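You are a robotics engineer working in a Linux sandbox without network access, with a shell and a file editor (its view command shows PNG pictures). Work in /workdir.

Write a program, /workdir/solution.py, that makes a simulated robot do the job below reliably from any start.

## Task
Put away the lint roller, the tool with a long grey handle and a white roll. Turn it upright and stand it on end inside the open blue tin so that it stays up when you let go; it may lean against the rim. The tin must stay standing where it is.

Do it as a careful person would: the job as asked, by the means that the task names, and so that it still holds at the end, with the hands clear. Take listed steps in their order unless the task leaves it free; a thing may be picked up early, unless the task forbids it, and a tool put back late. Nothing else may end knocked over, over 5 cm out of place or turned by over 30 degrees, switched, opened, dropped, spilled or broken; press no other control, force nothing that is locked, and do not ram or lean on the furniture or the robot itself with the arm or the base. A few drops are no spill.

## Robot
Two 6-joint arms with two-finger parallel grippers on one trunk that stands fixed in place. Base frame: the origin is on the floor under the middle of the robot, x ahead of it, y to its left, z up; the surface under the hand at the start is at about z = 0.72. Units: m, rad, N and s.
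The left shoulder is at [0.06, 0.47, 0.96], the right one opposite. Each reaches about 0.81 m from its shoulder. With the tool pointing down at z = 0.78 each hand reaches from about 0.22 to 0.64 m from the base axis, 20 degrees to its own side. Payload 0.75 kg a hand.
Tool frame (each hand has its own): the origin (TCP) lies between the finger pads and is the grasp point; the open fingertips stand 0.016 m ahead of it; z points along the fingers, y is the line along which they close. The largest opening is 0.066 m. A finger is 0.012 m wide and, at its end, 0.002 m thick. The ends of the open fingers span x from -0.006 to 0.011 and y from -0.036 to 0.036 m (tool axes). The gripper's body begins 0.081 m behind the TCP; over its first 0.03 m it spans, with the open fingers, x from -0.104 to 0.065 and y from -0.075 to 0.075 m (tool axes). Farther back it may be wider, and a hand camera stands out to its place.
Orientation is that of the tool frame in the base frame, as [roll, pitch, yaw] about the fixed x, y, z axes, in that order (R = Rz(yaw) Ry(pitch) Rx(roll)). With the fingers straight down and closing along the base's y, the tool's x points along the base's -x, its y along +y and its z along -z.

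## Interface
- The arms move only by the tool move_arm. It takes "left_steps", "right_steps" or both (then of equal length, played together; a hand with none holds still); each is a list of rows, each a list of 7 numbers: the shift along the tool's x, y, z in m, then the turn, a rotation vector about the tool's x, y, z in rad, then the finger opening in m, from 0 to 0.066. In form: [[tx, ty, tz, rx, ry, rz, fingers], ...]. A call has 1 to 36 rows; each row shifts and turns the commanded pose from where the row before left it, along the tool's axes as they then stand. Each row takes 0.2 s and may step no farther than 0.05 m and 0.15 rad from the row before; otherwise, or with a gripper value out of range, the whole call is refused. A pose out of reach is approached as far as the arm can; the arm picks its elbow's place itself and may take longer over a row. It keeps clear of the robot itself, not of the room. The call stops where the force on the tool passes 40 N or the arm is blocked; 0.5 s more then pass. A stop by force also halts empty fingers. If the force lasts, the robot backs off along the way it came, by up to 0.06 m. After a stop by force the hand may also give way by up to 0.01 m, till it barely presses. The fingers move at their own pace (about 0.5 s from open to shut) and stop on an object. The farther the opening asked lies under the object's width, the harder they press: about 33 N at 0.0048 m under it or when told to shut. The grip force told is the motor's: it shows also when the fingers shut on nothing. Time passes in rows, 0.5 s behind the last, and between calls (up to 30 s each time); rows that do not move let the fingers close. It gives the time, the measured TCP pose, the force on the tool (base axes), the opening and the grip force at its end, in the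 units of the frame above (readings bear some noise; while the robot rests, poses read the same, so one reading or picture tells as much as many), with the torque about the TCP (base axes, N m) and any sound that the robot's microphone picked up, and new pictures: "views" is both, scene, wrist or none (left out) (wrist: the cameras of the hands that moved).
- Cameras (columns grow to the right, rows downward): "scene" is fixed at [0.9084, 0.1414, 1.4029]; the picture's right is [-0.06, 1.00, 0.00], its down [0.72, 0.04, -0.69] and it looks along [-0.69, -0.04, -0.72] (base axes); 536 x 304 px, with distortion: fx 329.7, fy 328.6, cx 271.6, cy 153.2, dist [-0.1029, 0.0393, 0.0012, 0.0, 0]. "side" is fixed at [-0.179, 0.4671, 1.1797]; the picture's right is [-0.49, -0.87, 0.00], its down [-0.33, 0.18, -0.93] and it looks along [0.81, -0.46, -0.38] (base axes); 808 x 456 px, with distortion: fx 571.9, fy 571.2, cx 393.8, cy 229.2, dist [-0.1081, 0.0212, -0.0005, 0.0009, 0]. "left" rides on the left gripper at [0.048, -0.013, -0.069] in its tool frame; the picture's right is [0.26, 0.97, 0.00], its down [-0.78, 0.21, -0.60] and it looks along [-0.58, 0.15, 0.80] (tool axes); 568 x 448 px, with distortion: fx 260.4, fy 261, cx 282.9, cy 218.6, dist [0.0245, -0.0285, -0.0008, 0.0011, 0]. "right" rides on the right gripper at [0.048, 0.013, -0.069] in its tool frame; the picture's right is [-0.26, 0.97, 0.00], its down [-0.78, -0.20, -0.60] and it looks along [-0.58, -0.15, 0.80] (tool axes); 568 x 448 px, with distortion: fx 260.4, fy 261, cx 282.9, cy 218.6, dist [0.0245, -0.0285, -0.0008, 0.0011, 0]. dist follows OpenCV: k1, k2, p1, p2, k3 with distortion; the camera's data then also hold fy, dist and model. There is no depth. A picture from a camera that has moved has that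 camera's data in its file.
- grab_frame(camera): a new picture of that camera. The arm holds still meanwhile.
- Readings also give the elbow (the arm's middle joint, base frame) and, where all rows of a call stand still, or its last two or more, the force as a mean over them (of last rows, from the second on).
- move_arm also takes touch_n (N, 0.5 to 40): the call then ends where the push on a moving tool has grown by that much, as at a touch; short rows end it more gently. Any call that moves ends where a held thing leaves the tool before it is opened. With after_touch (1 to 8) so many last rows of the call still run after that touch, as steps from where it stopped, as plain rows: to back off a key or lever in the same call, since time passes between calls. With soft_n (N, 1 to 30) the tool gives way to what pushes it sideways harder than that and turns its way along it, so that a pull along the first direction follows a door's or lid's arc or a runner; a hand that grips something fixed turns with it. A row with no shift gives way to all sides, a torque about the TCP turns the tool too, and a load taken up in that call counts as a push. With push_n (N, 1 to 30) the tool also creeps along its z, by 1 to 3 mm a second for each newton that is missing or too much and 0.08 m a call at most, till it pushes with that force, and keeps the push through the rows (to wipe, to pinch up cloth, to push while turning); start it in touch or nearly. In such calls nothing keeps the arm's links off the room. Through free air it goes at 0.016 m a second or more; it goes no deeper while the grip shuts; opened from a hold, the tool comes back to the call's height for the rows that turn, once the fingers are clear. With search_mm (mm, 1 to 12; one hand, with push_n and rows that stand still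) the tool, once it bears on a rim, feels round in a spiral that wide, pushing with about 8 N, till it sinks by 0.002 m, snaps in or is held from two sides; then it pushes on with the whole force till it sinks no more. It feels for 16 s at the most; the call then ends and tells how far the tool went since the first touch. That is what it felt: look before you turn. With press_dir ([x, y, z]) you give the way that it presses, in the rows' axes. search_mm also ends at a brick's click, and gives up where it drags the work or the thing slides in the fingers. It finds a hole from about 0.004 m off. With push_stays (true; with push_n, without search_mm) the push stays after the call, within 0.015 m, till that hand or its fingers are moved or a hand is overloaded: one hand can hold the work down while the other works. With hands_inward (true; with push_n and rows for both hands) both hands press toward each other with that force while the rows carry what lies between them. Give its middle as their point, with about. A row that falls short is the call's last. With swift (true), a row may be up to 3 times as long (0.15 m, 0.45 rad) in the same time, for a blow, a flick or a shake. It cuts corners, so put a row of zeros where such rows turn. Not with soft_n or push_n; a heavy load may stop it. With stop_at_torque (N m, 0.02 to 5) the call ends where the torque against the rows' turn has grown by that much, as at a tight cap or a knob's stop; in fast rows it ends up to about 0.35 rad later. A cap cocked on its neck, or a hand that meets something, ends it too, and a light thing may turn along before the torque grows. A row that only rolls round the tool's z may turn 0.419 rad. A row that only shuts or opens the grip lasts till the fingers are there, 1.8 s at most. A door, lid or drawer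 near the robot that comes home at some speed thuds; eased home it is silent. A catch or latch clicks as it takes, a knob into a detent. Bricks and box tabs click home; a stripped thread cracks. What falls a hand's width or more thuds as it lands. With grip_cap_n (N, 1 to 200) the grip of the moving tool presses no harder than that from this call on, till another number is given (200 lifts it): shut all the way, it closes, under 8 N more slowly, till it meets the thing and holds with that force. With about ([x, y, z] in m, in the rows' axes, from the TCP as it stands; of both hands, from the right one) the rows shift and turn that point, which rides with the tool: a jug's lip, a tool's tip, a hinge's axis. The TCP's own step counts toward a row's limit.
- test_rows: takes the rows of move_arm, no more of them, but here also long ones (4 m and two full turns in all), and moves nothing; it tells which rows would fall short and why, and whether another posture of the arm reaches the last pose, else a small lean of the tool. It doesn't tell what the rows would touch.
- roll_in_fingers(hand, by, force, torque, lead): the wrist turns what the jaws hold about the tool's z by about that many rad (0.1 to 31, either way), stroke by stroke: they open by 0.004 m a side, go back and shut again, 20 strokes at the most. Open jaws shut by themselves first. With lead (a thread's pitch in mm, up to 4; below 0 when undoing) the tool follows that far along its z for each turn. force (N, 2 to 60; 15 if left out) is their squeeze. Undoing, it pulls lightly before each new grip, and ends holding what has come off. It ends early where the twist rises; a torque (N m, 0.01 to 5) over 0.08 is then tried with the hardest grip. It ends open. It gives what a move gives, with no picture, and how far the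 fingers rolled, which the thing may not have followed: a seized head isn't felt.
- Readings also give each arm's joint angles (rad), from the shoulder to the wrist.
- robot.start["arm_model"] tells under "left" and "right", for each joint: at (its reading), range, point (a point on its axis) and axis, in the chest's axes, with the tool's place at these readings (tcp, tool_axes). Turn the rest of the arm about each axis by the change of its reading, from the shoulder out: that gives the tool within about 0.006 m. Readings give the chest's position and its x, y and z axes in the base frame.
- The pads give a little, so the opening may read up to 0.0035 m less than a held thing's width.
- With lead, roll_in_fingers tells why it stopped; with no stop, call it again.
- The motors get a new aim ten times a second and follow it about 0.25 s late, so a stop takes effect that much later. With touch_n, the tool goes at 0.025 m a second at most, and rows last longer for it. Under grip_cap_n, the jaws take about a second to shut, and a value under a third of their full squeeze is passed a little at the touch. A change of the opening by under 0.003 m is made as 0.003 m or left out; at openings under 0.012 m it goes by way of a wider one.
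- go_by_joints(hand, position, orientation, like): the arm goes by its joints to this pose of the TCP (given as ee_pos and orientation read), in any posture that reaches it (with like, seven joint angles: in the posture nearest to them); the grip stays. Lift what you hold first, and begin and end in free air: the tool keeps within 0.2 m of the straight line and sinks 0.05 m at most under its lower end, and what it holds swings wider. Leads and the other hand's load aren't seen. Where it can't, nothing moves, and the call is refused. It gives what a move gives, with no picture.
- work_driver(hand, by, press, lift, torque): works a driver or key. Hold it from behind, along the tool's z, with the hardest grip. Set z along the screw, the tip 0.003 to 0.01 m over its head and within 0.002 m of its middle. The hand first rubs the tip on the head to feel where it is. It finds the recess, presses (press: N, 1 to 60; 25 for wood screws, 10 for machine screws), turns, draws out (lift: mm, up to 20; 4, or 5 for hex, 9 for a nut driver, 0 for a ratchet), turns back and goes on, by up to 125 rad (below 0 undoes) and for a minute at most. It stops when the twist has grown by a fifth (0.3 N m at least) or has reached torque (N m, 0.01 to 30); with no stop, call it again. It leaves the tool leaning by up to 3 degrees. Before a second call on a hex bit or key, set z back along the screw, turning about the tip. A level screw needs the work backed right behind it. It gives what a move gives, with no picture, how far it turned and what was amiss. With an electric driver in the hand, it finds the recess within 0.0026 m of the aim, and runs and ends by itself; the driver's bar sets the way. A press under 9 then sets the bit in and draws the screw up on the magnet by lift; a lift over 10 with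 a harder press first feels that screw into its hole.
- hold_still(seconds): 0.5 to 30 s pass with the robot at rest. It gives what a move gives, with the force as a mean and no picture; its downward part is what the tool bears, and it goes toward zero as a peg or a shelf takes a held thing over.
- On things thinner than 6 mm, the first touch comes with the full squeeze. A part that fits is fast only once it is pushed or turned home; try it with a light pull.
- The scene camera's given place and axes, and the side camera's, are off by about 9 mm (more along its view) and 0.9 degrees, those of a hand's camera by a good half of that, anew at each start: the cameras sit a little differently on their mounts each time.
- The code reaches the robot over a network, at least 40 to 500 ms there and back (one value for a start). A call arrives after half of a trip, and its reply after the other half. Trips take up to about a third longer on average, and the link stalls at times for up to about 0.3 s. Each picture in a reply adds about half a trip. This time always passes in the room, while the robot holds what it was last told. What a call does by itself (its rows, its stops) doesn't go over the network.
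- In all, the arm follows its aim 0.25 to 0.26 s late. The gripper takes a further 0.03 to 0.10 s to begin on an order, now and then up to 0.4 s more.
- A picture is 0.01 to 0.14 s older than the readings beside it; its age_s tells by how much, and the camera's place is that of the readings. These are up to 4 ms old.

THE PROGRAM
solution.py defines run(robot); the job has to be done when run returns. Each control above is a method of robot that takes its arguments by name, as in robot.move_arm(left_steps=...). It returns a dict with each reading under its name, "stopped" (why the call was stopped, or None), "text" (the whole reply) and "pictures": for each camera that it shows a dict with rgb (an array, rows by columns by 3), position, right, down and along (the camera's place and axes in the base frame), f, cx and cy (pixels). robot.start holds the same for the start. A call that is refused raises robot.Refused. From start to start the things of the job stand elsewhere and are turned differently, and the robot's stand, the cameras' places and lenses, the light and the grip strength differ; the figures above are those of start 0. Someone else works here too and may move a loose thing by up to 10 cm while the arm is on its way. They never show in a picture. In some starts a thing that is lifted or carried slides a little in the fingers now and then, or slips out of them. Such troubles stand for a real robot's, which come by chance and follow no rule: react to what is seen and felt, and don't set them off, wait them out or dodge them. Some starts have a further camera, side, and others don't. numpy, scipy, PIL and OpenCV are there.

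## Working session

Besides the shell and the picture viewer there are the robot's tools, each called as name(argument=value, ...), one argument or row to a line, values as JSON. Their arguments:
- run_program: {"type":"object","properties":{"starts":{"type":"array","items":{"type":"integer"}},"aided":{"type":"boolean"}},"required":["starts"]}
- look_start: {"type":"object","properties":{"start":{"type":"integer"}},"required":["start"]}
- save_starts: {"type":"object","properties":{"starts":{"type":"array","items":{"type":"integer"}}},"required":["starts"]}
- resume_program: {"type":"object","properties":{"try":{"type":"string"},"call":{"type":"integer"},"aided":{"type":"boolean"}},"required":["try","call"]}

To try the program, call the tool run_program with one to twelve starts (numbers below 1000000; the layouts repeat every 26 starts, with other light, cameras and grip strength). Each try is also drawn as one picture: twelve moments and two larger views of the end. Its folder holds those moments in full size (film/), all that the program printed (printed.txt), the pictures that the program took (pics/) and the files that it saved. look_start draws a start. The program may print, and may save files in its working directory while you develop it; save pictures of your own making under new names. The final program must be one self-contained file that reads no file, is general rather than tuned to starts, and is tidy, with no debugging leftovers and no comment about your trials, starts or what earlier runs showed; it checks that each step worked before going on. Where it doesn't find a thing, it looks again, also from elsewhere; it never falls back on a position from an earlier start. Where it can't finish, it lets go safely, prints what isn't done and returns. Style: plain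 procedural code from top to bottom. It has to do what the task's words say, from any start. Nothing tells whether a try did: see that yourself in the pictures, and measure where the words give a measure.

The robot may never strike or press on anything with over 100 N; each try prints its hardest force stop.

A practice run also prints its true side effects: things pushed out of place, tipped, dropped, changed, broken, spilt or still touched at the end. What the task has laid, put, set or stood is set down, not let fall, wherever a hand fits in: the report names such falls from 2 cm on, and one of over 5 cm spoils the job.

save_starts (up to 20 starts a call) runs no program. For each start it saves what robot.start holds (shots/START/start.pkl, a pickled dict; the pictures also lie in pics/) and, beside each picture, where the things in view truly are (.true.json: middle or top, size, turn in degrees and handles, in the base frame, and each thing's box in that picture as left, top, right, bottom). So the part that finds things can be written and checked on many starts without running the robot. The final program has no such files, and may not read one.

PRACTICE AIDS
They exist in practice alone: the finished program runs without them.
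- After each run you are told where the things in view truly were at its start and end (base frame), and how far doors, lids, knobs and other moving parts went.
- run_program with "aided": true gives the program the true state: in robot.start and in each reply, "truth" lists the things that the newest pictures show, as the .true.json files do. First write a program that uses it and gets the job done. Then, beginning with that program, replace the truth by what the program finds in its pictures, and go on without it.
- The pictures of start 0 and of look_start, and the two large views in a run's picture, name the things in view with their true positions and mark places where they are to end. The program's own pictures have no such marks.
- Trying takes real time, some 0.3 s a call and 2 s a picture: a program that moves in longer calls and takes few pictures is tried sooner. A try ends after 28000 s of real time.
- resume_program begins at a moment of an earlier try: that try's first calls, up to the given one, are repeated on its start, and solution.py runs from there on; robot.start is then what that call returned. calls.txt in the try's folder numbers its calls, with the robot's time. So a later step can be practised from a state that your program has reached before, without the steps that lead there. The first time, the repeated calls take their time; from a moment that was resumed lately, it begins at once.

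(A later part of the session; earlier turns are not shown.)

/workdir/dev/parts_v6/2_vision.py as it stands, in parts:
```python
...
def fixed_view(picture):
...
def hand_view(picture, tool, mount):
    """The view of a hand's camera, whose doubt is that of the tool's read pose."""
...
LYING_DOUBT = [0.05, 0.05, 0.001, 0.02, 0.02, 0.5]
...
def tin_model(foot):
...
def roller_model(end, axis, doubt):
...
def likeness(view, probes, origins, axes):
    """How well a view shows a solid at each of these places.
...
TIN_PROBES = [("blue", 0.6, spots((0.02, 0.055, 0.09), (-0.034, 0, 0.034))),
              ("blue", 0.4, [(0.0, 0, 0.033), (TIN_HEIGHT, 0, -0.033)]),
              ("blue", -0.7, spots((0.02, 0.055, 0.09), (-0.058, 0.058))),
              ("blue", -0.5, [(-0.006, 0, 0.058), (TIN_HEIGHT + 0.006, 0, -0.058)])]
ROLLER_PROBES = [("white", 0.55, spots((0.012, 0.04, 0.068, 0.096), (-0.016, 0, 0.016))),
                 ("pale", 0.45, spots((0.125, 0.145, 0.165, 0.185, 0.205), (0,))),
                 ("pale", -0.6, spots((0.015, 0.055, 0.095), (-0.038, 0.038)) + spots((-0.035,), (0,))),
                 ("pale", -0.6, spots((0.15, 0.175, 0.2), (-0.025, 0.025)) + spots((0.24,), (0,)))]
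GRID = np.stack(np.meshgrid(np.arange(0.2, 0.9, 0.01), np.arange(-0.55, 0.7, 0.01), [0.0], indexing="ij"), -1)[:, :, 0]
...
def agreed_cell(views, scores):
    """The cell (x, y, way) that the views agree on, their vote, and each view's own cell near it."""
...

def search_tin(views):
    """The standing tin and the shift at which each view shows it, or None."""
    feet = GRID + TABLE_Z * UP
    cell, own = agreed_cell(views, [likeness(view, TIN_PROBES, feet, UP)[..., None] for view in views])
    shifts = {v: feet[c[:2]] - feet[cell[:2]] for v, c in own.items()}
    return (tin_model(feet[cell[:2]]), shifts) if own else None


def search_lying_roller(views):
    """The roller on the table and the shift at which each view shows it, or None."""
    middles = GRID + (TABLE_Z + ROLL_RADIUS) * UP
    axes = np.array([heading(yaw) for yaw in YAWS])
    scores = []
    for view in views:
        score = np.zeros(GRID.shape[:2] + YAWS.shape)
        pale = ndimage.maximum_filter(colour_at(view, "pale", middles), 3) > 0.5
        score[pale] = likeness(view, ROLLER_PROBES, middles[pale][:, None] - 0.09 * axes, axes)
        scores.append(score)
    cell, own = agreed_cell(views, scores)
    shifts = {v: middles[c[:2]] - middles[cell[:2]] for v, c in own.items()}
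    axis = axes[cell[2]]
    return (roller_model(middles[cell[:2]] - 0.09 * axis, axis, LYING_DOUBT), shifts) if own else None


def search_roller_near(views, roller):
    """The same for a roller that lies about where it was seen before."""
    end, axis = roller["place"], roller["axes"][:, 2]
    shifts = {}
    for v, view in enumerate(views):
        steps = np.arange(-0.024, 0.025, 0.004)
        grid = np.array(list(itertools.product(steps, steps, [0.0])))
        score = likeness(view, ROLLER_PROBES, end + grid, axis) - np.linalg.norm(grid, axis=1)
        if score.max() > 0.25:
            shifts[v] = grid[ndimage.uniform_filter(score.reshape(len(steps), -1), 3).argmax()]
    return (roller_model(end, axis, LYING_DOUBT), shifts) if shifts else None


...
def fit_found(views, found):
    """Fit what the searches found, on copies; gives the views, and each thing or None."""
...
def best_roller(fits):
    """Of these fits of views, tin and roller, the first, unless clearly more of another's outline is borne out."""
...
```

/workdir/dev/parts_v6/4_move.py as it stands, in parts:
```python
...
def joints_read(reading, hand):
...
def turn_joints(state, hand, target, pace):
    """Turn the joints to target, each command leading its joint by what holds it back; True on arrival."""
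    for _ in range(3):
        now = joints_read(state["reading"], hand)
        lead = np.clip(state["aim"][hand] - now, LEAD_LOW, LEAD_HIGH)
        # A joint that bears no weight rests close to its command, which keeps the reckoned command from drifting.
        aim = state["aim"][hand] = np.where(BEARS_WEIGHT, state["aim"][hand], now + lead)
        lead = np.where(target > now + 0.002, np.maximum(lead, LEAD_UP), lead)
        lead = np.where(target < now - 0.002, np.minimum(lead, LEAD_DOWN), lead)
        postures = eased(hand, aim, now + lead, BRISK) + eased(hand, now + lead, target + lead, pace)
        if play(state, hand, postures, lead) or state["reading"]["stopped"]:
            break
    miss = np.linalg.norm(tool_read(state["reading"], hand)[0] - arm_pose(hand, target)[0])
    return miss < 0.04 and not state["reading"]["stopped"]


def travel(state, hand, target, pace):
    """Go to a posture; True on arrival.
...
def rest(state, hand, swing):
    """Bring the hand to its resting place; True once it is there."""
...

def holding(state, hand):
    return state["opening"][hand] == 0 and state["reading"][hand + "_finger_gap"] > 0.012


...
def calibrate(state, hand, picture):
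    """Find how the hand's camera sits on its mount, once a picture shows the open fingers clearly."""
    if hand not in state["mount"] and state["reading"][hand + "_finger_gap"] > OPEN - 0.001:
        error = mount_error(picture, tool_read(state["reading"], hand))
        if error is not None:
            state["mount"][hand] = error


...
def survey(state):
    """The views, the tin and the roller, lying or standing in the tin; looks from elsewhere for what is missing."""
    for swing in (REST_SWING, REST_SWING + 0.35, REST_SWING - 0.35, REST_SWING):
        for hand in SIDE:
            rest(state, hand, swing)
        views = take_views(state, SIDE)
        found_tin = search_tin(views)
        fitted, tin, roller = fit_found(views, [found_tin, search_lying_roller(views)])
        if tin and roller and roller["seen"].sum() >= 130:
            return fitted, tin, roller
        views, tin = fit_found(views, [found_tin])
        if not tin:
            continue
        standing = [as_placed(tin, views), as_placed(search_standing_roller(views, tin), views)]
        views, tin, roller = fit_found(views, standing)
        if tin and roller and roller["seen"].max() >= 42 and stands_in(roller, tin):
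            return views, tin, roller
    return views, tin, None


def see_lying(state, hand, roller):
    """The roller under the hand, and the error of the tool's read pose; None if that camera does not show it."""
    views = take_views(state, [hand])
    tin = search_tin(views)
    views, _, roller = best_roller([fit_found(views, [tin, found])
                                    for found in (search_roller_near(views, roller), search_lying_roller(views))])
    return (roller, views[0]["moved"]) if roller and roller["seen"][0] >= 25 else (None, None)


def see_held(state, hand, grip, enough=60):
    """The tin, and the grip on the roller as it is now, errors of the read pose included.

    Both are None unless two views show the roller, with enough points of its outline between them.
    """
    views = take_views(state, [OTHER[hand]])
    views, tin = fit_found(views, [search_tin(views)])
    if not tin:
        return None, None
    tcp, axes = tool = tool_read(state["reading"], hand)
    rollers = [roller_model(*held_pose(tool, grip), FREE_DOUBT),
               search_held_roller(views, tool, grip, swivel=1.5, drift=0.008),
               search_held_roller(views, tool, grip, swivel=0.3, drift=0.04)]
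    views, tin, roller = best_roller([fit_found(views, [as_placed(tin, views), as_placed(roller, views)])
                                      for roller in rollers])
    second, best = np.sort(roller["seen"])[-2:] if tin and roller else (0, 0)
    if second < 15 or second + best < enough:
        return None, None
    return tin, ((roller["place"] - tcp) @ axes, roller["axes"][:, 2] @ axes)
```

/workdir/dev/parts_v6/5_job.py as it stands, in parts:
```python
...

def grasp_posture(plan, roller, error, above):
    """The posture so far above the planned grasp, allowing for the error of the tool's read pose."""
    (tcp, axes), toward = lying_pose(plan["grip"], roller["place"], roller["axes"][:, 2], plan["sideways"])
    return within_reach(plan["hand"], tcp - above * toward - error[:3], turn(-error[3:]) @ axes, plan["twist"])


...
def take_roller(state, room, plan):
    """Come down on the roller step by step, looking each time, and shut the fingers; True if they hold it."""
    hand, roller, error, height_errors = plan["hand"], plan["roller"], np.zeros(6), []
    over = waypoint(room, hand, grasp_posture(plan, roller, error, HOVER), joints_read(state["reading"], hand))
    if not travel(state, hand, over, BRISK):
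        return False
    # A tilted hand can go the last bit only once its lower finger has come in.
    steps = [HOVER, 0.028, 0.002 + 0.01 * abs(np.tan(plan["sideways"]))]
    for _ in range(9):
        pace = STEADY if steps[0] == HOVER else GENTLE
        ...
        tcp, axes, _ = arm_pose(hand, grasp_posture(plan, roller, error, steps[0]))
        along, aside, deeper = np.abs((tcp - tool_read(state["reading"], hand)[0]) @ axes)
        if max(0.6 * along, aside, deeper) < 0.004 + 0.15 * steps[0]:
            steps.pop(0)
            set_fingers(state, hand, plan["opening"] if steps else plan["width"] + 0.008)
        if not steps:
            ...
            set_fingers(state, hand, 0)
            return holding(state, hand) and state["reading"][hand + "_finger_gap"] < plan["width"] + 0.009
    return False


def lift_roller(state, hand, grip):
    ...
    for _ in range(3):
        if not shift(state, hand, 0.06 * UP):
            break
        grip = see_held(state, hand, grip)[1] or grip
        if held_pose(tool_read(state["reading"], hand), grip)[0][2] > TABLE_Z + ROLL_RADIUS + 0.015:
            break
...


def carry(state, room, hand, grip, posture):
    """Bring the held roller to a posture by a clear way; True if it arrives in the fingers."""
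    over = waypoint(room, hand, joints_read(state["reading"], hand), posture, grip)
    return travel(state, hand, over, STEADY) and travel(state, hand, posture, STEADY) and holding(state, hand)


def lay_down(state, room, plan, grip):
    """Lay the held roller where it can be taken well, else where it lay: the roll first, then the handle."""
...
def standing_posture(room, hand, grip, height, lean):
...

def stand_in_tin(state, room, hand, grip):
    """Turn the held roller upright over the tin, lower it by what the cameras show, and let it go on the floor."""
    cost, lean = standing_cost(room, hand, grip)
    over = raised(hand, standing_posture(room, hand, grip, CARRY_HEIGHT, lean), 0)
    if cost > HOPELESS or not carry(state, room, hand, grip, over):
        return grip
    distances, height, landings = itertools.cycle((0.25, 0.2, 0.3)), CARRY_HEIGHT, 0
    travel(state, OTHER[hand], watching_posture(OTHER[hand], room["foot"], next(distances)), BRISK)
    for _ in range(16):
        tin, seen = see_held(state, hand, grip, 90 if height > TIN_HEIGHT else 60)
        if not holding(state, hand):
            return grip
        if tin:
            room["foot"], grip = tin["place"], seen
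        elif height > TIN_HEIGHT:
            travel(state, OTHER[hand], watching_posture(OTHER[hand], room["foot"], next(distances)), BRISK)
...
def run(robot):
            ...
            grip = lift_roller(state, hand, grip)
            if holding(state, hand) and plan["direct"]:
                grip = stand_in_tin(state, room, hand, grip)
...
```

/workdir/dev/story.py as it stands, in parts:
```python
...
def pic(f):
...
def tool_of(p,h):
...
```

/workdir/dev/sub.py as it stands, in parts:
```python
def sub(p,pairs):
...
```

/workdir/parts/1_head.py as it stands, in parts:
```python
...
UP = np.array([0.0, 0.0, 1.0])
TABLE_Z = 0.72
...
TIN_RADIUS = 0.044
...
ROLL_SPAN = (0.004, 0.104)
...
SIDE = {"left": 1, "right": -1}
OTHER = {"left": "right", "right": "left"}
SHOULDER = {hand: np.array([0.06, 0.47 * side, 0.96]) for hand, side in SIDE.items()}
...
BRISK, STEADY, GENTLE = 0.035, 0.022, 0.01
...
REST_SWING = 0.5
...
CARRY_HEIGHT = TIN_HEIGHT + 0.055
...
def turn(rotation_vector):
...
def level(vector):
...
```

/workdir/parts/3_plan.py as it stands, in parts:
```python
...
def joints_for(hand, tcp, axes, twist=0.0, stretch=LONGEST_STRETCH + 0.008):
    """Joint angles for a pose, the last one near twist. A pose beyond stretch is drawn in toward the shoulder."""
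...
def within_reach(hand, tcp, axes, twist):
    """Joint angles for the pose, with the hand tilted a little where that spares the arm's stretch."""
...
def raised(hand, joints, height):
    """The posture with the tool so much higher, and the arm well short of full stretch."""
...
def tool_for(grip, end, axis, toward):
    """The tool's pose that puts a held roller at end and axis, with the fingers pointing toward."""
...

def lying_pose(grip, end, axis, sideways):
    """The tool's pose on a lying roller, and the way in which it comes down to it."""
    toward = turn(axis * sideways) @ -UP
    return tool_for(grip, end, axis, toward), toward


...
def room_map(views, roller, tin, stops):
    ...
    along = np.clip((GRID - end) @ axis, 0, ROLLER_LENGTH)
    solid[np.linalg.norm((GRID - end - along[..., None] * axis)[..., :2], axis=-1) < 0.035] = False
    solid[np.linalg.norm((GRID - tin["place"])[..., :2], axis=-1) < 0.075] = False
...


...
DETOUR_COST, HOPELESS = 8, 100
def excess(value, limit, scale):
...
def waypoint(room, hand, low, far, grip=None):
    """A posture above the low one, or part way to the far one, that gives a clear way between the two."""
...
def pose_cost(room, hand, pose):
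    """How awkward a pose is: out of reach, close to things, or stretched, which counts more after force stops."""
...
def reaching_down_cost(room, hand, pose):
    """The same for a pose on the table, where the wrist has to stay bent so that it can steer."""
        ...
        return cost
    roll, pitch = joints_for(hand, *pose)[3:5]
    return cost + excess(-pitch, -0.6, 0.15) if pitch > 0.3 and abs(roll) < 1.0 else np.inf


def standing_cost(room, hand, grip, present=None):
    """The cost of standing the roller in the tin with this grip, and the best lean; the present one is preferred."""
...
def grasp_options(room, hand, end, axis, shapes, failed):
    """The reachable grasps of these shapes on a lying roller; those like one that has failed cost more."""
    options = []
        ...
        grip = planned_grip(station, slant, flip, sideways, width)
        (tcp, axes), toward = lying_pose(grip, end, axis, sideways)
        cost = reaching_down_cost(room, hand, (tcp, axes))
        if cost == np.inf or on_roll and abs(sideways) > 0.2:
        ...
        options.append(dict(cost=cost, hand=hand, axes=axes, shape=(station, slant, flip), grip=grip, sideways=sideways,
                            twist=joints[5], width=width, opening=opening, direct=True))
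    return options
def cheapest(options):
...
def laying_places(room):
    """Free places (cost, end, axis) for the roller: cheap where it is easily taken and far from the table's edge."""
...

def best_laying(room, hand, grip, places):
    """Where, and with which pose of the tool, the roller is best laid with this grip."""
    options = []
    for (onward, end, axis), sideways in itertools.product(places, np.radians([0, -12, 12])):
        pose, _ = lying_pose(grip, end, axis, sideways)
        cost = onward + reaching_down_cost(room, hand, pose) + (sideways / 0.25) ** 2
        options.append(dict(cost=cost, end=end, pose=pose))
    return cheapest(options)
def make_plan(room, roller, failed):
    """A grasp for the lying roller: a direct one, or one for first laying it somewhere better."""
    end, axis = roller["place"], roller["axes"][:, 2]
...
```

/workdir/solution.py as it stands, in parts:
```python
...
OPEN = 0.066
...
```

```bash
cd /workdir && python - <<'EOF'
import sys; sys.path.insert(0,'dev'); sys.dont_write_bytecode=True
from sub import sub
sub('parts/2_vision.py',[('''def search_tin(views):
    """The standing tin and the shift at which each view shows it, or None."""
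    feet = GRID + TABLE_Z * UP
    cell, own = agreed_cell(views, [likeness(view, TIN_PROBES, feet, UP)[..., None] for view in views])
    shifts = {v: feet[c[:2]] - feet[cell[:2]] for v, c in own.items()}
    return (tin_model(feet[cell[:2]]), shifts) if own else None
''','''def search_foot(views, probes):
    """Where on the table an upright thing stands, and the shift at which each view shows it, if any does."""
    feet = GRID + TABLE_Z * UP
    cell, own = agreed_cell(views, [likeness(view, probes, feet, UP)[..., None] for view in views])
    return feet[cell[:2]], {v: feet[c[:2]] - feet[cell[:2]] for v, c in own.items()}


def search_tin(views):
    """The standing tin and the shift at which each view shows it, or None."""
    foot, shifts = search_foot(views, TIN_PROBES)
    return (tin_model(foot), shifts) if shifts else None


def search_roller_on_end(views):
    """The same for a roller that stands on the table."""
    foot, shifts = search_foot(views, ROLLER_PROBES)
    return (roller_model(foot, UP, LYING_DOUBT), shifts) if shifts else None
'''),
('''    """The roller on the table and the shift at which each view shows it, or None."""''','''    """The same for a roller that lies on the table."""'''),
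('''a roller that lies about where it was seen before''','''a roller that is about where it was seen before'''),
])
sub('parts/3_plan.py',[('''def lying_pose(grip, end, axis, sideways):
    """The tool's pose on a lying roller, and the way in which it comes down to it."""
    toward = turn(axis * sideways) @ -UP
    return tool_for(grip, end, axis, toward), toward
''','''def approach(hand, end, axis, sideways):
    """The way in which the hand comes to a roller on the table: from above, or level if it stands on end."""
    return turn(axis * sideways) @ (level(end - SHOULDER[hand]) if axis[2] > 0.85 else -UP)
'''),
('''axis=-1) < 0.035] = False''','''axis=-1) < 0.035 + 0.03 * axis[2]] = False'''),
('''    roll, pitch = joints_for(hand, *pose)[3:5]
    return cost + excess(-pitch, -0.6, 0.15) if pitch > 0.3 and abs(roll) < 1.0 else np.inf''',
'''    roll, pitch = np.abs(joints_for(hand, *pose)[3:5])
    return cost + excess(-pitch, -0.6, 0.15) if pitch > 0.3 and roll < 1.0 else np.inf'''),
('''of these shapes on a lying roller; those''','''of these shapes on the roller; those'''),
('''        (tcp, axes), toward = lying_pose(grip, end, axis, sideways)
''','''        toward = approach(hand, end, axis, sideways)
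        tcp, axes = tool_for(grip, end, axis, toward)
'''),
('''                            twist=joints[5], width''','''                            toward=toward, twist=joints[5], width'''),
('''def best_laying(room, hand, grip, places):
    """Where, and with which pose of the tool, the roller is best laid with this grip."""''',
'''def best_laying(room, hand, grip, places, sag=(0, 0, 0)):
    """Where, and with which pose of the tool, the roller is best laid. Its end may have sagged from this grip."""'''),
('''        pose, _ = lying_pose(grip, end, axis, sideways)
        cost = onward + reaching_down_cost(room, hand, pose) + (sideways / 0.25) ** 2
        options.append(dict(cost=cost, end=end, pose=pose))''',
'''        tcp, axes = tool_for(grip, end, axis, approach(hand, end, axis, sideways))
        cost = max(reaching_down_cost(room, hand, (tcp, axes)), pose_cost(room, hand, (tcp - axes @ sag, axes)))
        options.append(dict(cost=onward + cost + (sideways / 0.25) ** 2, end=end, pose=(tcp, axes)))'''),
('''A grasp for the lying roller: a direct''','''A grasp for the roller: a direct'''),
])
EOF
grep -n "lying_pose\|see_lying\|LYING_DOUBT\|reaching_down" parts/*.py; grep -n "def survey" -A22 parts/*.py | head -5
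```

```text
parts/2_vision.py:83:LYING_DOUBT = [0.05, 0.05, 0.001, 0.02, 0.02, 0.5]
parts/2_vision.py:292:    return (roller_model(foot, UP, LYING_DOUBT), shifts) if shifts else None
parts/2_vision.py:308:    return (roller_model(middles[cell[:2]] - 0.09 * axis, axis, LYING_DOUBT), shifts) if own else None
parts/2_vision.py:321:    return (roller_model(end, axis, LYING_DOUBT), shifts) if shifts else None
parts/3_plan.py:196:def reaching_down_cost(room, hand, pose):
parts/3_plan.py:240:        cost = reaching_down_cost(room, hand, (tcp, axes))
parts/3_plan.py:285:        cost = max(reaching_down_cost(room, hand, (tcp, axes)), pose_cost(room, hand, (tcp - axes @ sag, axes)))
parts/4_move.py:143:def see_lying(state, hand, roller):
parts/5_job.py:5:    (tcp, axes), toward = lying_pose(plan["grip"], roller["place"], roller["axes"][:, 2], plan["sideways"])
parts/5_job.py:27:        roller, error = see_lying(state, hand, earlier)
parts/5_job.py:65:    back = dict(cost=1000, end=end, pose=lying_pose(plan["grip"], end, axis, plan["sideways"])[0])
parts/4_move.py:123:def survey(state):
parts/4_move.py-124-    """The views, the tin and the roller, lying or standing in the tin; looks from elsewhere for what is missing."""
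parts/4_move.py-125-    for swing in (REST_SWING, REST_SWING + 0.35, REST_SWING - 0.35, REST_SWING):
parts/4_move.py-126-        for hand in SIDE:
parts/4_move.py-127-            rest(state, hand, swing)
```

```bash
cd /workdir && sed -i 's/LYING_DOUBT/ON_TABLE_DOUBT/g; s/reaching_down_cost/table_pose_cost/g; s/see_lying/see_on_table/g' parts/*.py dev/trace.py dev/t_replay.py && python - <<'EOF'
import sys; sys.path.insert(0,'dev'); sys.dont_write_bytecode=True
from sub import sub
sub('parts/4_move.py',[('''the roller, lying or standing in the tin; looks''','''the roller, on the table or in the tin; looks'''),
('''        fitted, tin, roller = fit_found(views, [found_tin, search_lying_roller(views)])
        if tin and roller and roller["seen"].sum() >= 130:
''','''        fitted, tin, roller = best_roller([fit_found(views, [found_tin, found])
                                           for found in (search_lying_roller(views), search_roller_on_end(views))])
        if tin and roller and roller["seen"].sum() >= 130 and clear_of(roller, tin):
'''),
('''def survey(state):''','''def clear_of(roller, tin):
    """Whether the middle of the roll is outside the tin."""
    x, y, _ = roller["place"] + np.mean(ROLL_SPAN) * roller["axes"][:, 2] - tin["place"]
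    return np.hypot(x, y) > TIN_RADIUS + 0.01


def survey(state):'''),
('''"""The roller under the hand, and''','''"""The roller before the hand, and'''),
])
sub('parts/5_job.py',[('''def grasp_posture(plan, roller, error, above):
    """The posture so far above the planned grasp, allowing for the error of the tool's read pose."""
    (tcp, axes), toward = lying_pose(plan["grip"], roller["place"], roller["axes"][:, 2], plan["sideways"])
    return within_reach(plan["hand"], tcp - above * toward - error[:3], turn(-error[3:]) @ axes, plan["twist"])
''','''def grasp_posture(plan, roller, error, short):
    """The posture so far short of the planned grasp, allowing for the error of the tool's read pose."""
    tcp, axes = tool_for(plan["grip"], roller["place"], roller["axes"][:, 2], plan["toward"])
    return within_reach(plan["hand"], tcp - short * plan["toward"] - error[:3], turn(-error[3:]) @ axes, plan["twist"])
'''),
('''"""Come down on the roller step by step''','''"""Close in on the roller step by step'''),
('''pose=lying_pose(plan["grip"], end, axis, plan["sideways"])[0])
    laying = cheapest([best_laying(room, hand, plan["grip"], laying_places(room)), back])''',
'''pose=tool_for(plan["grip"], end, axis, plan["toward"]))
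    laying = cheapest([best_laying(room, hand, plan["grip"], laying_places(room), grip[0] - plan["grip"][0]), back])'''),
('''    """Bring the held roller to a posture by a clear way; True if it arrives in the fingers."""
    over = waypoint(room, hand, joints_read(state["reading"], hand), posture, grip)
    return travel(state, hand, over, STEADY) and travel(state, hand, posture, STEADY) and holding(state, hand)
''','''    """Bring the held roller to a posture by a clear way; True on arrival. Stops if the fingers feel it move."""
    gap = finger_gap(state, hand)
    over = waypoint(room, hand, joints_read(state["reading"], hand), posture, grip)
    return all(travel(state, hand, target, STEADY) and abs(finger_gap(state, hand) - gap) < 0.001
               for target in (over, posture))
'''),
('''    for _ in range(3):
        if holding(state, hand):
            rest(state, OTHER[hand], REST_SWING)
            lay_down(state, room, plan, grip)
''','''    for _ in range(4):
        if holding(state, hand):
            rest(state, OTHER[hand], REST_SWING)
            lay_down(state, room, plan, grip)
            grip = present_grip(state, hand, grip)
'''),
('''        grip = see_held(state, hand, grip)[1] or grip
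        if held_pose''','''        grip = present_grip(state, hand, grip)
        if held_pose'''),
('''            grip = see_held(state, hand, grip)[1] or grip
        axis, hinge''','''            grip = present_grip(state, hand, grip)
        axis, hinge'''),
('''def stand_in_tin(state, room, hand, grip):
    """Turn the held roller upright over the tin, lower it by what the cameras show, and let it go on the floor."""
    cost, lean = standing_cost(room, hand, grip)
    over = raised(hand, standing_posture(room, hand, grip, CARRY_HEIGHT, lean), 0)
    if cost > HOPELESS or not carry(state, room, hand, grip, over):
        return grip
''','''def stand_in_tin(state, room, hand, grip):
    """Turn the held roller upright, carry it over the tin and lower it; gives the grip as last seen."""
    for _ in range(3):
        cost, lean = standing_cost(room, hand, grip)
        if cost > HOPELESS or not holding(state, hand):
            break
        if carry(state, room, hand, grip, raised(hand, standing_posture(room, hand, grip, CARRY_HEIGHT, lean), 0)):
            return lower_into_tin(state, room, hand, grip, lean)
        grip = present_grip(state, hand, grip)
    return grip


def lower_into_tin(state, room, hand, grip, lean):
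    """Line the roll up with the tin, lower it by what the cameras show, and let it go on the tin's floor."""
'''),
('''            if holding(state, hand) and plan["direct"]:''','''            if plan["direct"]:'''),
])
s=open('parts/4_move.py').read()
tail='''    return tin, ((roller["place"] - tcp) @ axes, roller["axes"][:, 2] @ axes)
'''
assert tail in s
s=s.replace(tail,tail+'''

def present_grip(state, hand, grip):
    """The grip as it is seen now, else as it was."""
    return holding(state, hand) and see_held(state, hand, grip)[1] or grip
''')
open('parts/4_move.py','w').write(s)
EOF
./mk.sh && awk 'length>120' parts/*.py; cat > dev/t_onend.py <<'EOF'
# false on-end fits in the surveys of earlier runs
import sys; sys.path.insert(0,'/workdir/dev'); sys.dont_write_bytecode=True
dirs=sys.argv[1:]; sys.argv=sys.argv[:1]
from story import *
for d in dirs:
    groups=[];g=[]
    for f in sorted(glob.glob(d+'/pics/*.png'))[4:]:
        g.append(f)
        if 'side' in f: groups.append(g); g=[]
    s=''
    for g in groups:
        if len(g)==4:
            V=[]
            for f in g:
                c=f.split('_')[-1][:-4]; p=pic(f)
                V.append(hand_view(p,tool_of(p,c),np.zeros(6)) if c in SIDE else fixed_view(p))
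            t=search_tin(V)
            for se in (search_lying_roller,search_roller_on_end):
                _,tin,r=fit_found(V,[t,se(V)])
                s+=' %3d%s'%(r['seen'].sum(),' ' if clear_of(r,tin) else 'T') if r and tin else '   - '
            s+=' |'
    print(d,s)
EOF
(python dev/t_onend.py runs/024_* runs/020_start5* > /tmp/a.txt &  python dev/t_onend.py runs/025_* runs/016_start4* > /tmp/b.txt; wait); cat /tmp/a.txt /tmp/b.txt
```

```text
runs/024_start64  483    -  | 488    -  |  68  202T |
runs/024_start65  459    -  |   -  199T |
runs/024_start66  480    -  |  43  130T |
runs/024_start67  459    -  | 447    -  |   -   69T |
runs/024_start68  439   37  |  67  203T |
runs/024_start69  466   57  |  37  186T |
runs/024_start70  439    -  | 447   28  |  29  134T |
runs/024_start71  463    -  | 460    -  |   -  126T |
runs/024_start72  437   33  |  30  134T |
runs/024_start73  422   39  |  32T 211T |
runs/024_start77  486   35  |  31T 264T |
runs/024_start88  507   40  | 490   53  | 481   41  | 477   51  | 495   26  |   -  189T |
runs/020_start52  451    -  |  25T 243T |
runs/020_start53  343   31  |  50   66T |
runs/020_start54  473    -  |  60  195T |
runs/020_start55  425    -  |   -  237T |
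runs/020_start56  485   42  |  64  270T |
runs/020_start57  476    -  | 458    -  |  32  193T |
runs/020_start58  451   58  | 416   43  | 427   38  |   -  125T |
runs/020_start59  475    -  |  36  271T |
runs/025_start74  455    -  | 436    -  |  42  124T |
runs/025_start75  465    -  | 460    -  |  45   49T |
runs/025_start76  387   27  | 442    -  |   -  182T |
runs/025_start78  287    -  | 284    -  | 333    -  |  32  199T |
runs/025_start79  355   33  |  25  138T |
runs/025_start80  473    -  | 393    -  |  63  187T |
runs/025_start81  446    -  |  25  197T |
runs/025_start82  374    -  |   -  192T |
runs/025_start83  435    -  |  49  117T |
runs/025_start84  482    -  | 358   35  | 219    -  |
runs/025_start85  471    -  |   -  199T |
runs/025_start86  472    -  |  37  265T |
runs/016_start40  467   90  |  38T 139T |
runs/016_start41  455    -  |  26  100T |
runs/016_start42  354    -  |   -  123T |
runs/016_start43  345    -  |   -  128T |
runs/016_start44  414    -  | 475   35  |  52T 203T |
runs/016_start45  410    -  |   -  137T |
runs/016_start46  479   29  |   -  135T |
runs/016_start47  453  111  | 451  112  |  26  191T |
runs/016_start48  487   28  |   -  198T |
runs/016_start49  450    -  | 451    -  |   -  132T |
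```

```bash
cd /workdir && python - <<'EOF'
import sys; sys.path.insert(0,'dev'); sys.dont_write_bytecode=True
from sub import sub
sub('parts/4_move.py',[('''def holding(state, hand):
    return state["opening"][hand] == 0 and state["reading"][hand + "_finger_gap"] > 0.012
''','''def finger_gap(state, hand):
    return state["reading"][hand + "_finger_gap"]


def holding(state, hand):
    return state["opening"][hand] == 0 and finger_gap(state, hand) > 0.012
'''),
('''and state["reading"][hand + "_finger_gap"] > OPEN''','''and finger_gap(state, hand) > OPEN''')])
sub('parts/5_job.py',[('''state["reading"][hand + "_finger_gap"] < plan''','''finger_gap(state, hand) < plan''')])
EOF
./mk.sh; python -m pyflakes solution.py 2>&1 | head; cat dev/brief.py
```

```text
python3.13: No module named pyflakes
import sys,re,numpy as np
def nums(s): return np.array([float(x) for x in re.findall(r'-?\d+\.?\d*(?:e-?\d+)?',s)])
for name in sys.argv[1:]:
    print('==',name); out=[]; Fm=(0,0); gap=None
    for l in open('/workdir/runs/%s/trace.txt'%name.split('/')[-1]):
        l=l.strip().replace('np.float64','').replace('array',''); w=l.split()
        if not w: continue
        tr=re.search(r'TRUE c (\[.*?\]) yaw (\S+) tilt (\S+)',l)
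        if ' travel ' in l:
            m=re.search(r'F (\S+) st (\S+) gap (\S+)',l); Fm=max(Fm,(float(m[1]),float(m[2])))
            if float(m[3])<0.06: gap=m[3]
            dp=nums(re.search(r'dp (\[.*?\])',l)[1])
            if np.abs(dp).max()>14: print('  ',w[0],'travel',w[3],'dp',dp,'st',m[2])
        elif ' survey ' in l:
            c=re.search(r' c (\[.*?\]) ax (\[.*?\]) seen (\[.*?\])',l)
            print('  ',w[0],'survey',c and (nums(c[3]).astype(int),'err',np.round(1000*(nums(c[1])-nums(tr[1]))) if tr else ''),tr and tr[0],l[l.index('mounts'):] if len(l[l.index('mounts'):])<20 else '')
        elif ' lying ' in l:
            c=re.search(r'seen (\[.*?\]) err (\[.*?\])',l); print('  ',w[0],'lying',*( (nums(c[1]).astype(int),nums(c[2])) if c else ('None',)))
        elif ' held ' in l and 'STOP' not in l:
            g=re.search(r'grip (.*?) end-foot (.*?) (c |None)',l); s=re.search(r'seen (\[.*?\])',l)
            if g[1]=='None': print('  ',w[0],'held NONE',s and nums(s[1]),tr and tr[0]); continue
            G=nums(g[1]); c=re.search(r' c (\[.*?\]) ax',l); t=re.search(r'tin \(\((\[.*?\])',l); tt=re.search(r'tilt \S+ tin (\[.*?\])',l)
            e=np.round(1000*(nums(c[1])-nums(t[1])-(nums(tr[1])-nums(tt[1])+[0,0,.055]))) if tr and tt else ''
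            print('  ',w[0],'held slant %.0f st %.3f gap %s'%(np.degrees(-np.arcsin(G[5])),-G[:3]@G[3:],gap),'e-f',nums(g[2]).astype(int),'seen',nums(s[1]).astype(int),'relerr',e,tr and 'tilt '+tr[3])
        elif ' fingers ' in l:
            if w[4]=='0': print('  ',w[0],'shut',w[5],w[6])
        else: print('  ',re.sub(r'\s+',' ',l)[:200])
    print('   max F',Fm)
```

run_program(
  starts=[84,7,8,13,17,1031,14,36,22,18,16,21],
  aided=true,
)

```text
start 84: the program ran to its end; ended at 102 s after 71 calls; force stops 0; side effects: none; picture: runs/029_start84/film.png
truly, at the start (base frame, m): lint roller middle [0.49, 0.184, 0.746], turned 167.0 degrees; tin pegs top [0.545, 0.008, 0.724], turned 85.0 degrees; radio tuning knob middle [0.582, 0.348, 0.776], turned to 0.0 degrees (shut 0.0, open 270.0); radio volume knob middle [0.586, 0.394, 0.776], turned to 0.0 degrees (shut 0.0, open 270.0); radio middle [0.641, 0.442, 0.816], turned -94.0 degrees; pegs tin middle [0.545, 0.008, 0.775], turned 85.0 degrees
truly, at the end (base frame, m): lint roller middle [0.543, 0.007, 0.832], turned 128.0 degrees; tin pegs top [0.545, 0.008, 0.724], turned 85.0 degrees
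truly, parts that move: radio tuning knob turns from 0 (shut) to 270 (open) degrees: 0 at the start, 0 to 0 on the way, 0 at the end; radio volume knob turns from 0 (shut) to 270 (open) degrees: 0 at the start, 0 to 0 on the way, 0 at the end; hand vacuum power button slides from 0 (shut) to 2 (open) mm: -0 at the start, -0 to -0 on the way, -0 at the end
The lint roller stands in the tin.

start 7: the program ran to its end; ended at 99 s after 71 calls; force stops 0; side effects: none; picture: runs/029_start7/film.png
truly, at the start (base frame, m): lint roller middle [0.539, 0.179, 0.746], turned 118.0 degrees; tin pegs top [0.459, -0.075, 0.724], turned -106.0 degrees; pegs tin middle [0.459, -0.075, 0.775], turned -106.0 degrees; radio tuning knob middle [0.498, 0.446, 0.776], turned to 0.0 degrees (shut 0.0, open 270.0)
truly, at the end (base frame, m): lint roller middle [0.46, -0.076, 0.832], turned 129.0 degrees; tin pegs top [0.459, -0.075, 0.724], turned -106.0 degrees
truly, parts that move: radio tuning knob turns from 0 (shut) to 270 (open) degrees: 0 at the start, 0 to 0 on the way, 0 at the end; radio volume knob turns from 0 (shut) to 270 (open) degrees: 0 at the start, 0 to 0 on the way, 0 at the end; hand vacuum power button slides from 0 (shut) to 2 (open) mm: -0 at the start, -0 to -0 on the way, -0 at the end
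The lint roller stands in the tin.

start 8: the program ran to its end; ended at 106 s after 71 calls; force stops 0; side effects: none; picture: runs/029_start8/film.png
truly, at the start (base frame, m): lint roller middle [0.599, 0.217, 0.746], turned -109.0 degrees; tin pegs top [0.403, -0.015, 0.724], turned -19.0 degrees; radio tuning knob middle [0.538, 0.405, 0.776], turned to 0.0 degrees (shut 0.0, open 270.0); radio volume knob middle [0.538, 0.452, 0.776], turned to 0.0 degrees (shut 0.0, open 270.0); pegs tin middle [0.403, -0.015, 0.775], turned -19.0 degrees; radio middle [0.589, 0.504, 0.816], turned -90.0 degrees
truly, at the end (base frame, m): lint roller middle [0.406, -0.017, 0.832], turned 130.0 degrees; tin pegs top [0.403, -0.015, 0.724], turned -19.0 degrees
truly, parts that move: radio tuning knob turns from 0 (shut) to 270 (open) degrees: 0 at the start, 0 to 0 on the way, 0 at the end; radio volume knob turns from 0 (shut) to 270 (open) degrees: 0 at the start, 0 to 0 on the way, 0 at the end; hand vacuum power button slides from 0 (shut) to 2 (open) mm: -0 at the start, -0 to -0 on the way, -0 at the end
The lint roller stands in the tin.

start 13: the program ran to its end; ended at 130 s after 70 calls; force stops 0; side effects: none; picture: runs/029_start13/film.png
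truly, at the start (base frame, m): lint roller middle [0.503, 0.148, 0.746], turned 15.0 degrees; tin pegs top [0.54, -0.041, 0.724], turned -168.0 degrees; radio tuning knob middle [0.457, 0.428, 0.776], turned to 0.0 degrees (shut 0.0, open 270.0); radio volume knob middle [0.46, 0.475, 0.776], turned to 0.0 degrees (shut 0.0, open 270.0); radio middle [0.516, 0.523, 0.816], turned -95.0 degrees; pegs tin middle [0.54, -0.041, 0.775], turned -168.0 degrees; hand vacuum power button middle [0.601, -0.416, 0.872], slid to -0.0 (shut 0.0, open 0.002)
truly, at the end (base frame, m): lint roller middle [0.544, -0.037, 0.832], turned 122.0 degrees; tin pegs top [0.54, -0.041, 0.724], turned -168.0 degrees
truly, parts that move: radio tuning knob turns from 0 (shut) to 270 (open) degrees: 0 at the start, 0 to 0 on the way, 0 at the end; radio volume knob turns from 0 (shut) to 270 (open) degrees: 0 at the start, 0 to 0 on the way, 0 at the end; hand vacuum power button slides from 0 (shut) to 2 (open) mm: -0 at the start, -0 to -0 on the way, -0 at the end
The lint roller stands in the tin.

start 17: the program ran to its end; ended at 249 s after 164 calls; force stops 0; side effects: none; picture: runs/029_start17/film.png
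truly, at the start (base frame, m): lint roller middle [0.582, 0.365, 0.746], turned -169.0 degrees; tin pegs top [0.429, -0.018, 0.724], turned -74.0 degrees; pegs tin middle [0.429, -0.018, 0.775], turned -74.0 degrees; radio tuning knob middle [0.511, 0.478, 0.776], turned to 0.0 degrees (shut 0.0, open 270.0); radio volume knob middle [0.51, 0.525, 0.776], turned to 0.0 degrees (shut 0.0, open 270.0); radio middle [0.56, 0.578, 0.816], turned -89.0 degrees; hand vacuum power button middle [0.624, -0.35, 0.872], slid to -0.0 (shut 0.0, open 0.002)
truly, at the end (base frame, m): lint roller middle [0.43, -0.022, 0.832], turned -42.0 degrees; tin pegs top [0.429, -0.018, 0.724], turned -74.0 degrees
truly, parts that move: radio tuning knob turns from 0 (shut) to 270 (open) degrees: 0 at the start, 0 to 0 on the way, 0 at the end; radio volume knob turns from 0 (shut) to 270 (open) degrees: 0 at the start, 0 to 0 on the way, 0 at the end; hand vacuum power button slides from 0 (shut) to 2 (open) mm: -0 at the start, -0 to -0 on the way, -0 at the end
The lint roller stands in the tin.

start 1031: the program ran to its end; ended at 103 s after 72 calls; force stops 0; side effects: none; picture: runs/029_start1031/film.png
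truly, at the start (base frame, m): lint roller middle [0.582, 0.365, 0.746], turned -169.0 degrees; tin pegs top [0.429, -0.018, 0.724], turned -74.0 degrees; pegs tin middle [0.429, -0.018, 0.775], turned -74.0 degrees; radio tuning knob middle [0.511, 0.478, 0.776], turned to 0.0 degrees (shut 0.0, open 270.0); radio volume knob middle [0.51, 0.525, 0.776], turned to 0.0 degrees (shut 0.0, open 270.0); radio middle [0.56, 0.578, 0.816], turned -89.0 degrees; hand vacuum middle [0.623, -0.27, 0.796], turned -89.0 degrees
truly, at the end (base frame, m): lint roller middle [0.431, -0.02, 0.832], turned 120.0 degrees; tin pegs top [0.429, -0.018, 0.724], turned -74.0 degrees
truly, parts that move: radio tuning knob turns from 0 (shut) to 270 (open) degrees: 0 at the start, 0 to 0 on the way, 0 at the end; radio volume knob turns from 0 (shut) to 270 (open) degrees: 0 at the start, 0 to 0 on the way, 0 at the end; hand vacuum power button slides from 0 (shut) to 2 (open) mm: -0 at the start, -0 to -0 on the way, -0 at the end
The lint roller stands in the tin.

start 14: the program ran to its end; ended at 97 s after 75 calls; force stops 0; side effects: none; picture: runs/029_start14/film.png
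truly, at the start (base frame, m): lint roller middle [0.473, 0.271, 0.746], turned 50.0 degrees; tin pegs top [0.53, 0.015, 0.724], turned -159.0 degrees; radio tuning knob middle [0.549, 0.451, 0.776], turned to 0.0 degrees (shut 0.0, open 270.0); radio volume knob middle [0.547, 0.498, 0.776], turned to 0.0 degrees (shut 0.0, open 270.0); radio middle [0.596, 0.552, 0.816], turned -87.0 degrees; pegs tin middle [0.53, 0.015, 0.775], turned -159.0 degrees
truly, at the end (base frame, m): lint roller middle [0.529, 0.014, 0.832], turned 134.0 degrees; tin pegs top [0.53, 0.015, 0.724], turned -159.0 degrees
truly, parts that move: radio tuning knob turns from 0 (shut) to 270 (open) degrees: 0 at the start, 0 to 0 on the way, 0 at the end; radio volume knob turns from 0 (shut) to 270 (open) degrees: 0 at the start, 0 to 0 on the way, 0 at the end; hand vacuum power button slides from 0 (shut) to 2 (open) mm: -0 at the start, -0 to -0 on the way, -0 at the end
The lint roller stands in the tin.

start 36: the program ran to its end; ended at 125 s after 78 calls; force stops 1, the hardest at 40 N; side effects: none; picture: runs/029_start36/film.png
truly, at the start (base frame, m): lint roller middle [0.497, 0.074, 0.746], turned 111.0 degrees; tin pegs top [0.465, -0.186, 0.724], turned -89.0 degrees; pegs tin middle [0.465, -0.186, 0.775], turned -89.0 degrees; hand vacuum power button middle [0.626, -0.439, 0.872], slid to -0.0 (shut 0.0, open 0.002); hand vacuum middle [0.626, -0.359, 0.796], turned -90.0 degrees; radio tuning knob middle [0.509, 0.391, 0.776], turned to 0.0 degrees (shut 0.0, open 270.0)
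truly, at the end (base frame, m): lint roller middle [0.466, -0.185, 0.832], turned 160.0 degrees; tin pegs top [0.465, -0.186, 0.724], turned -89.0 degrees
truly, parts that move: hand vacuum power button slides from 0 (shut) to 2 (open) mm: -0 at the start, -0 to -0 on the way, -0 at the end; radio tuning knob turns from 0 (shut) to 270 (open) degrees: 0 at the start, 0 to 0 on the way, 0 at the end; radio volume knob turns from 0 (shut) to 270 (open) degrees: 0 at the start, 0 to 0 on the way, 0 at the end
The lint roller stands in the tin.

start 22: the program ran to its end; ended at 35 s after 21 calls; force stops 0; side effects: none; picture: runs/029_start22/film.png
truly, at the start (base frame, m): lint roller middle [0.53, 0.095, 0.746], turned -150.0 degrees; tin pegs top [0.451, -0.064, 0.724], turned -99.0 degrees; pegs tin middle [0.451, -0.064, 0.775], turned -99.0 degrees; radio tuning knob middle [0.436, 0.376, 0.776], turned to 0.0 degrees (shut 0.0, open 270.0); radio volume knob middle [0.437, 0.422, 0.776], turned to 0.0 degrees (shut 0.0, open 270.0); hand vacuum middle [0.639, -0.379, 0.796], turned -91.0 degrees; hand vacuum power button middle [0.637, -0.459, 0.872], slid to -0.0 (shut 0.0, open 0.002); radio middle [0.489, 0.473, 0.816], turned -91.0 degrees
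truly, at the end (base frame, m): lint roller middle [0.613, 0.052, 0.746], turned -154.0 degrees; tin pegs top [0.451, -0.064, 0.724], turned -99.0 degrees; radio tuning knob middle [0.436, 0.376, 0.776], turned to 0.0 degrees (shut 0.0, open 270.0); radio volume knob middle [0.437, 0.422, 0.776], turned to 0.0 degrees (shut 0.0, open 270.0); radio middle [0.489, 0.473, 0.816], turned -91.0 degrees
truly, parts that move: radio tuning knob turns from 0 (shut) to 270 (open) degrees: 0 at the start, 0 to 0 on the way, 0 at the end; radio volume knob turns from 0 (shut) to 270 (open) degrees: 0 at the start, 0 to 0 on the way, 0 at the end; hand vacuum power button slides from 0 (shut) to 2 (open) mm: -0 at the start, -0 to -0 on the way, -0 at the end
The roller is not where it was; looking for it again.
Not done: the lint roller or the tin is out of reach.

start 18: the program ran to its end; ended at 94 s after 70 calls; force stops 0; side effects: none; picture: runs/029_start18/film.png
truly, at the start (base frame, m): lint roller middle [0.39, 0.203, 0.746], turned 48.0 degrees; tin pegs top [0.402, -0.044, 0.724], turned -48.0 degrees; pegs tin middle [0.402, -0.044, 0.775], turned -48.0 degrees; radio tuning knob middle [0.345, 0.417, 0.776], turned to 0.0 degrees (shut 0.0, open 270.0); radio volume knob middle [0.342, 0.464, 0.776], turned to 0.0 degrees (shut 0.0, open 270.0); radio middle [0.389, 0.519, 0.816], turned -86.0 degrees; hand vacuum power button middle [0.615, -0.395, 0.872], slid to -0.0 (shut 0.0, open 0.002); hand vacuum middle [0.609, -0.315, 0.796], turned -86.0 degrees
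truly, at the end (base frame, m): lint roller middle [0.401, -0.045, 0.832], turned 116.0 degrees; tin pegs top [0.402, -0.044, 0.724], turned -48.0 degrees; radio tuning knob middle [0.345, 0.417, 0.776], turned to 0.0 degrees (shut 0.0, open 270.0); radio volume knob middle [0.342, 0.464, 0.776], turned to 0.0 degrees (shut 0.0, open 270.0); radio middle [0.389, 0.519, 0.816], turned -86.0 degrees
truly, parts that move: radio tuning knob turns from 0 (shut) to 270 (open) degrees: 0 at the start, 0 to 0 on the way, 0 at the end; radio volume knob turns from 0 (shut) to 270 (open) degrees: 0 at the start, 0 to 0 on the way, 0 at the end; hand vacuum power button slides from 0 (shut) to 2 (open) mm: -0 at the start, -0 to -0 on the way, -0 at the end
The lint roller stands in the tin.

start 16: the program ran to its end; ended at 153 s after 86 calls; force stops 0; side effects: none; picture: runs/029_start16/film.png
truly, at the start (base frame, m): lint roller middle [0.547, 0.13, 0.746], turned -34.0 degrees; tin pegs top [0.432, -0.022, 0.724], turned 101.0 degrees; pegs tin middle [0.432, -0.022, 0.775], turned 101.0 degrees; radio tuning knob middle [0.559, 0.398, 0.776], turned to 0.0 degrees (shut 0.0, open 270.0); hand vacuum middle [0.597, -0.36, 0.796], turned -96.0 degrees; hand vacuum power button middle [0.588, -0.44, 0.872], slid to -0.0 (shut 0.0, open 0.002); radio middle [0.62, 0.491, 0.816], turned -96.0 degrees
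truly, at the end (base frame, m): lint roller middle [0.435, -0.025, 0.832], turned 167.0 degrees; tin pegs top [0.432, -0.022, 0.724], turned 101.0 degrees
truly, parts that move: radio tuning knob turns from 0 (shut) to 270 (open) degrees: 0 at the start, 0 to 0 on the way, 0 at the end; hand vacuum power button slides from 0 (shut) to 2 (open) mm: -0 at the start, -0 to -0 on the way, -0 at the end; radio volume knob turns from 0 (shut) to 270 (open) degrees: 0 at the start, 0 to 0 on the way, 0 at the end
The roller is not where it was; looking for it again.
The lint roller stands in the tin.

start 21: the program ran to its end; ended at 148 s after 86 calls; force stops 0; side effects: none; picture: runs/029_start21/film.png
truly, at the start (base frame, m): lint roller middle [0.561, 0.201, 0.746], turned -22.0 degrees; tin pegs top [0.487, -0.165, 0.724], turned -27.0 degrees; pegs tin middle [0.487, -0.165, 0.775], turned -27.0 degrees; hand vacuum power button middle [0.623, -0.417, 0.872], slid to -0.0 (shut 0.0, open 0.002); hand vacuum middle [0.625, -0.337, 0.796], turned -92.0 degrees; radio tuning knob middle [0.595, 0.357, 0.776], turned to 0.0 degrees (shut 0.0, open 270.0)
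truly, at the end (base frame, m): lint roller middle [0.488, -0.164, 0.832], turned 119.0 degrees; tin pegs top [0.487, -0.165, 0.724], turned -27.0 degrees
truly, parts that move: hand vacuum power button slides from 0 (shut) to 2 (open) mm: -0 at the start, -0 to -0 on the way, -0 at the end; radio tuning knob turns from 0 (shut) to 270 (open) degrees: 0 at the start, 0 to 0 on the way, 0 at the end; radio volume knob turns from 0 (shut) to 270 (open) degrees: 0 at the start, 0 to 0 on the way, 0 at the end
The roller is not where it was; looking for it again.
The lint roller stands in the tin.
```

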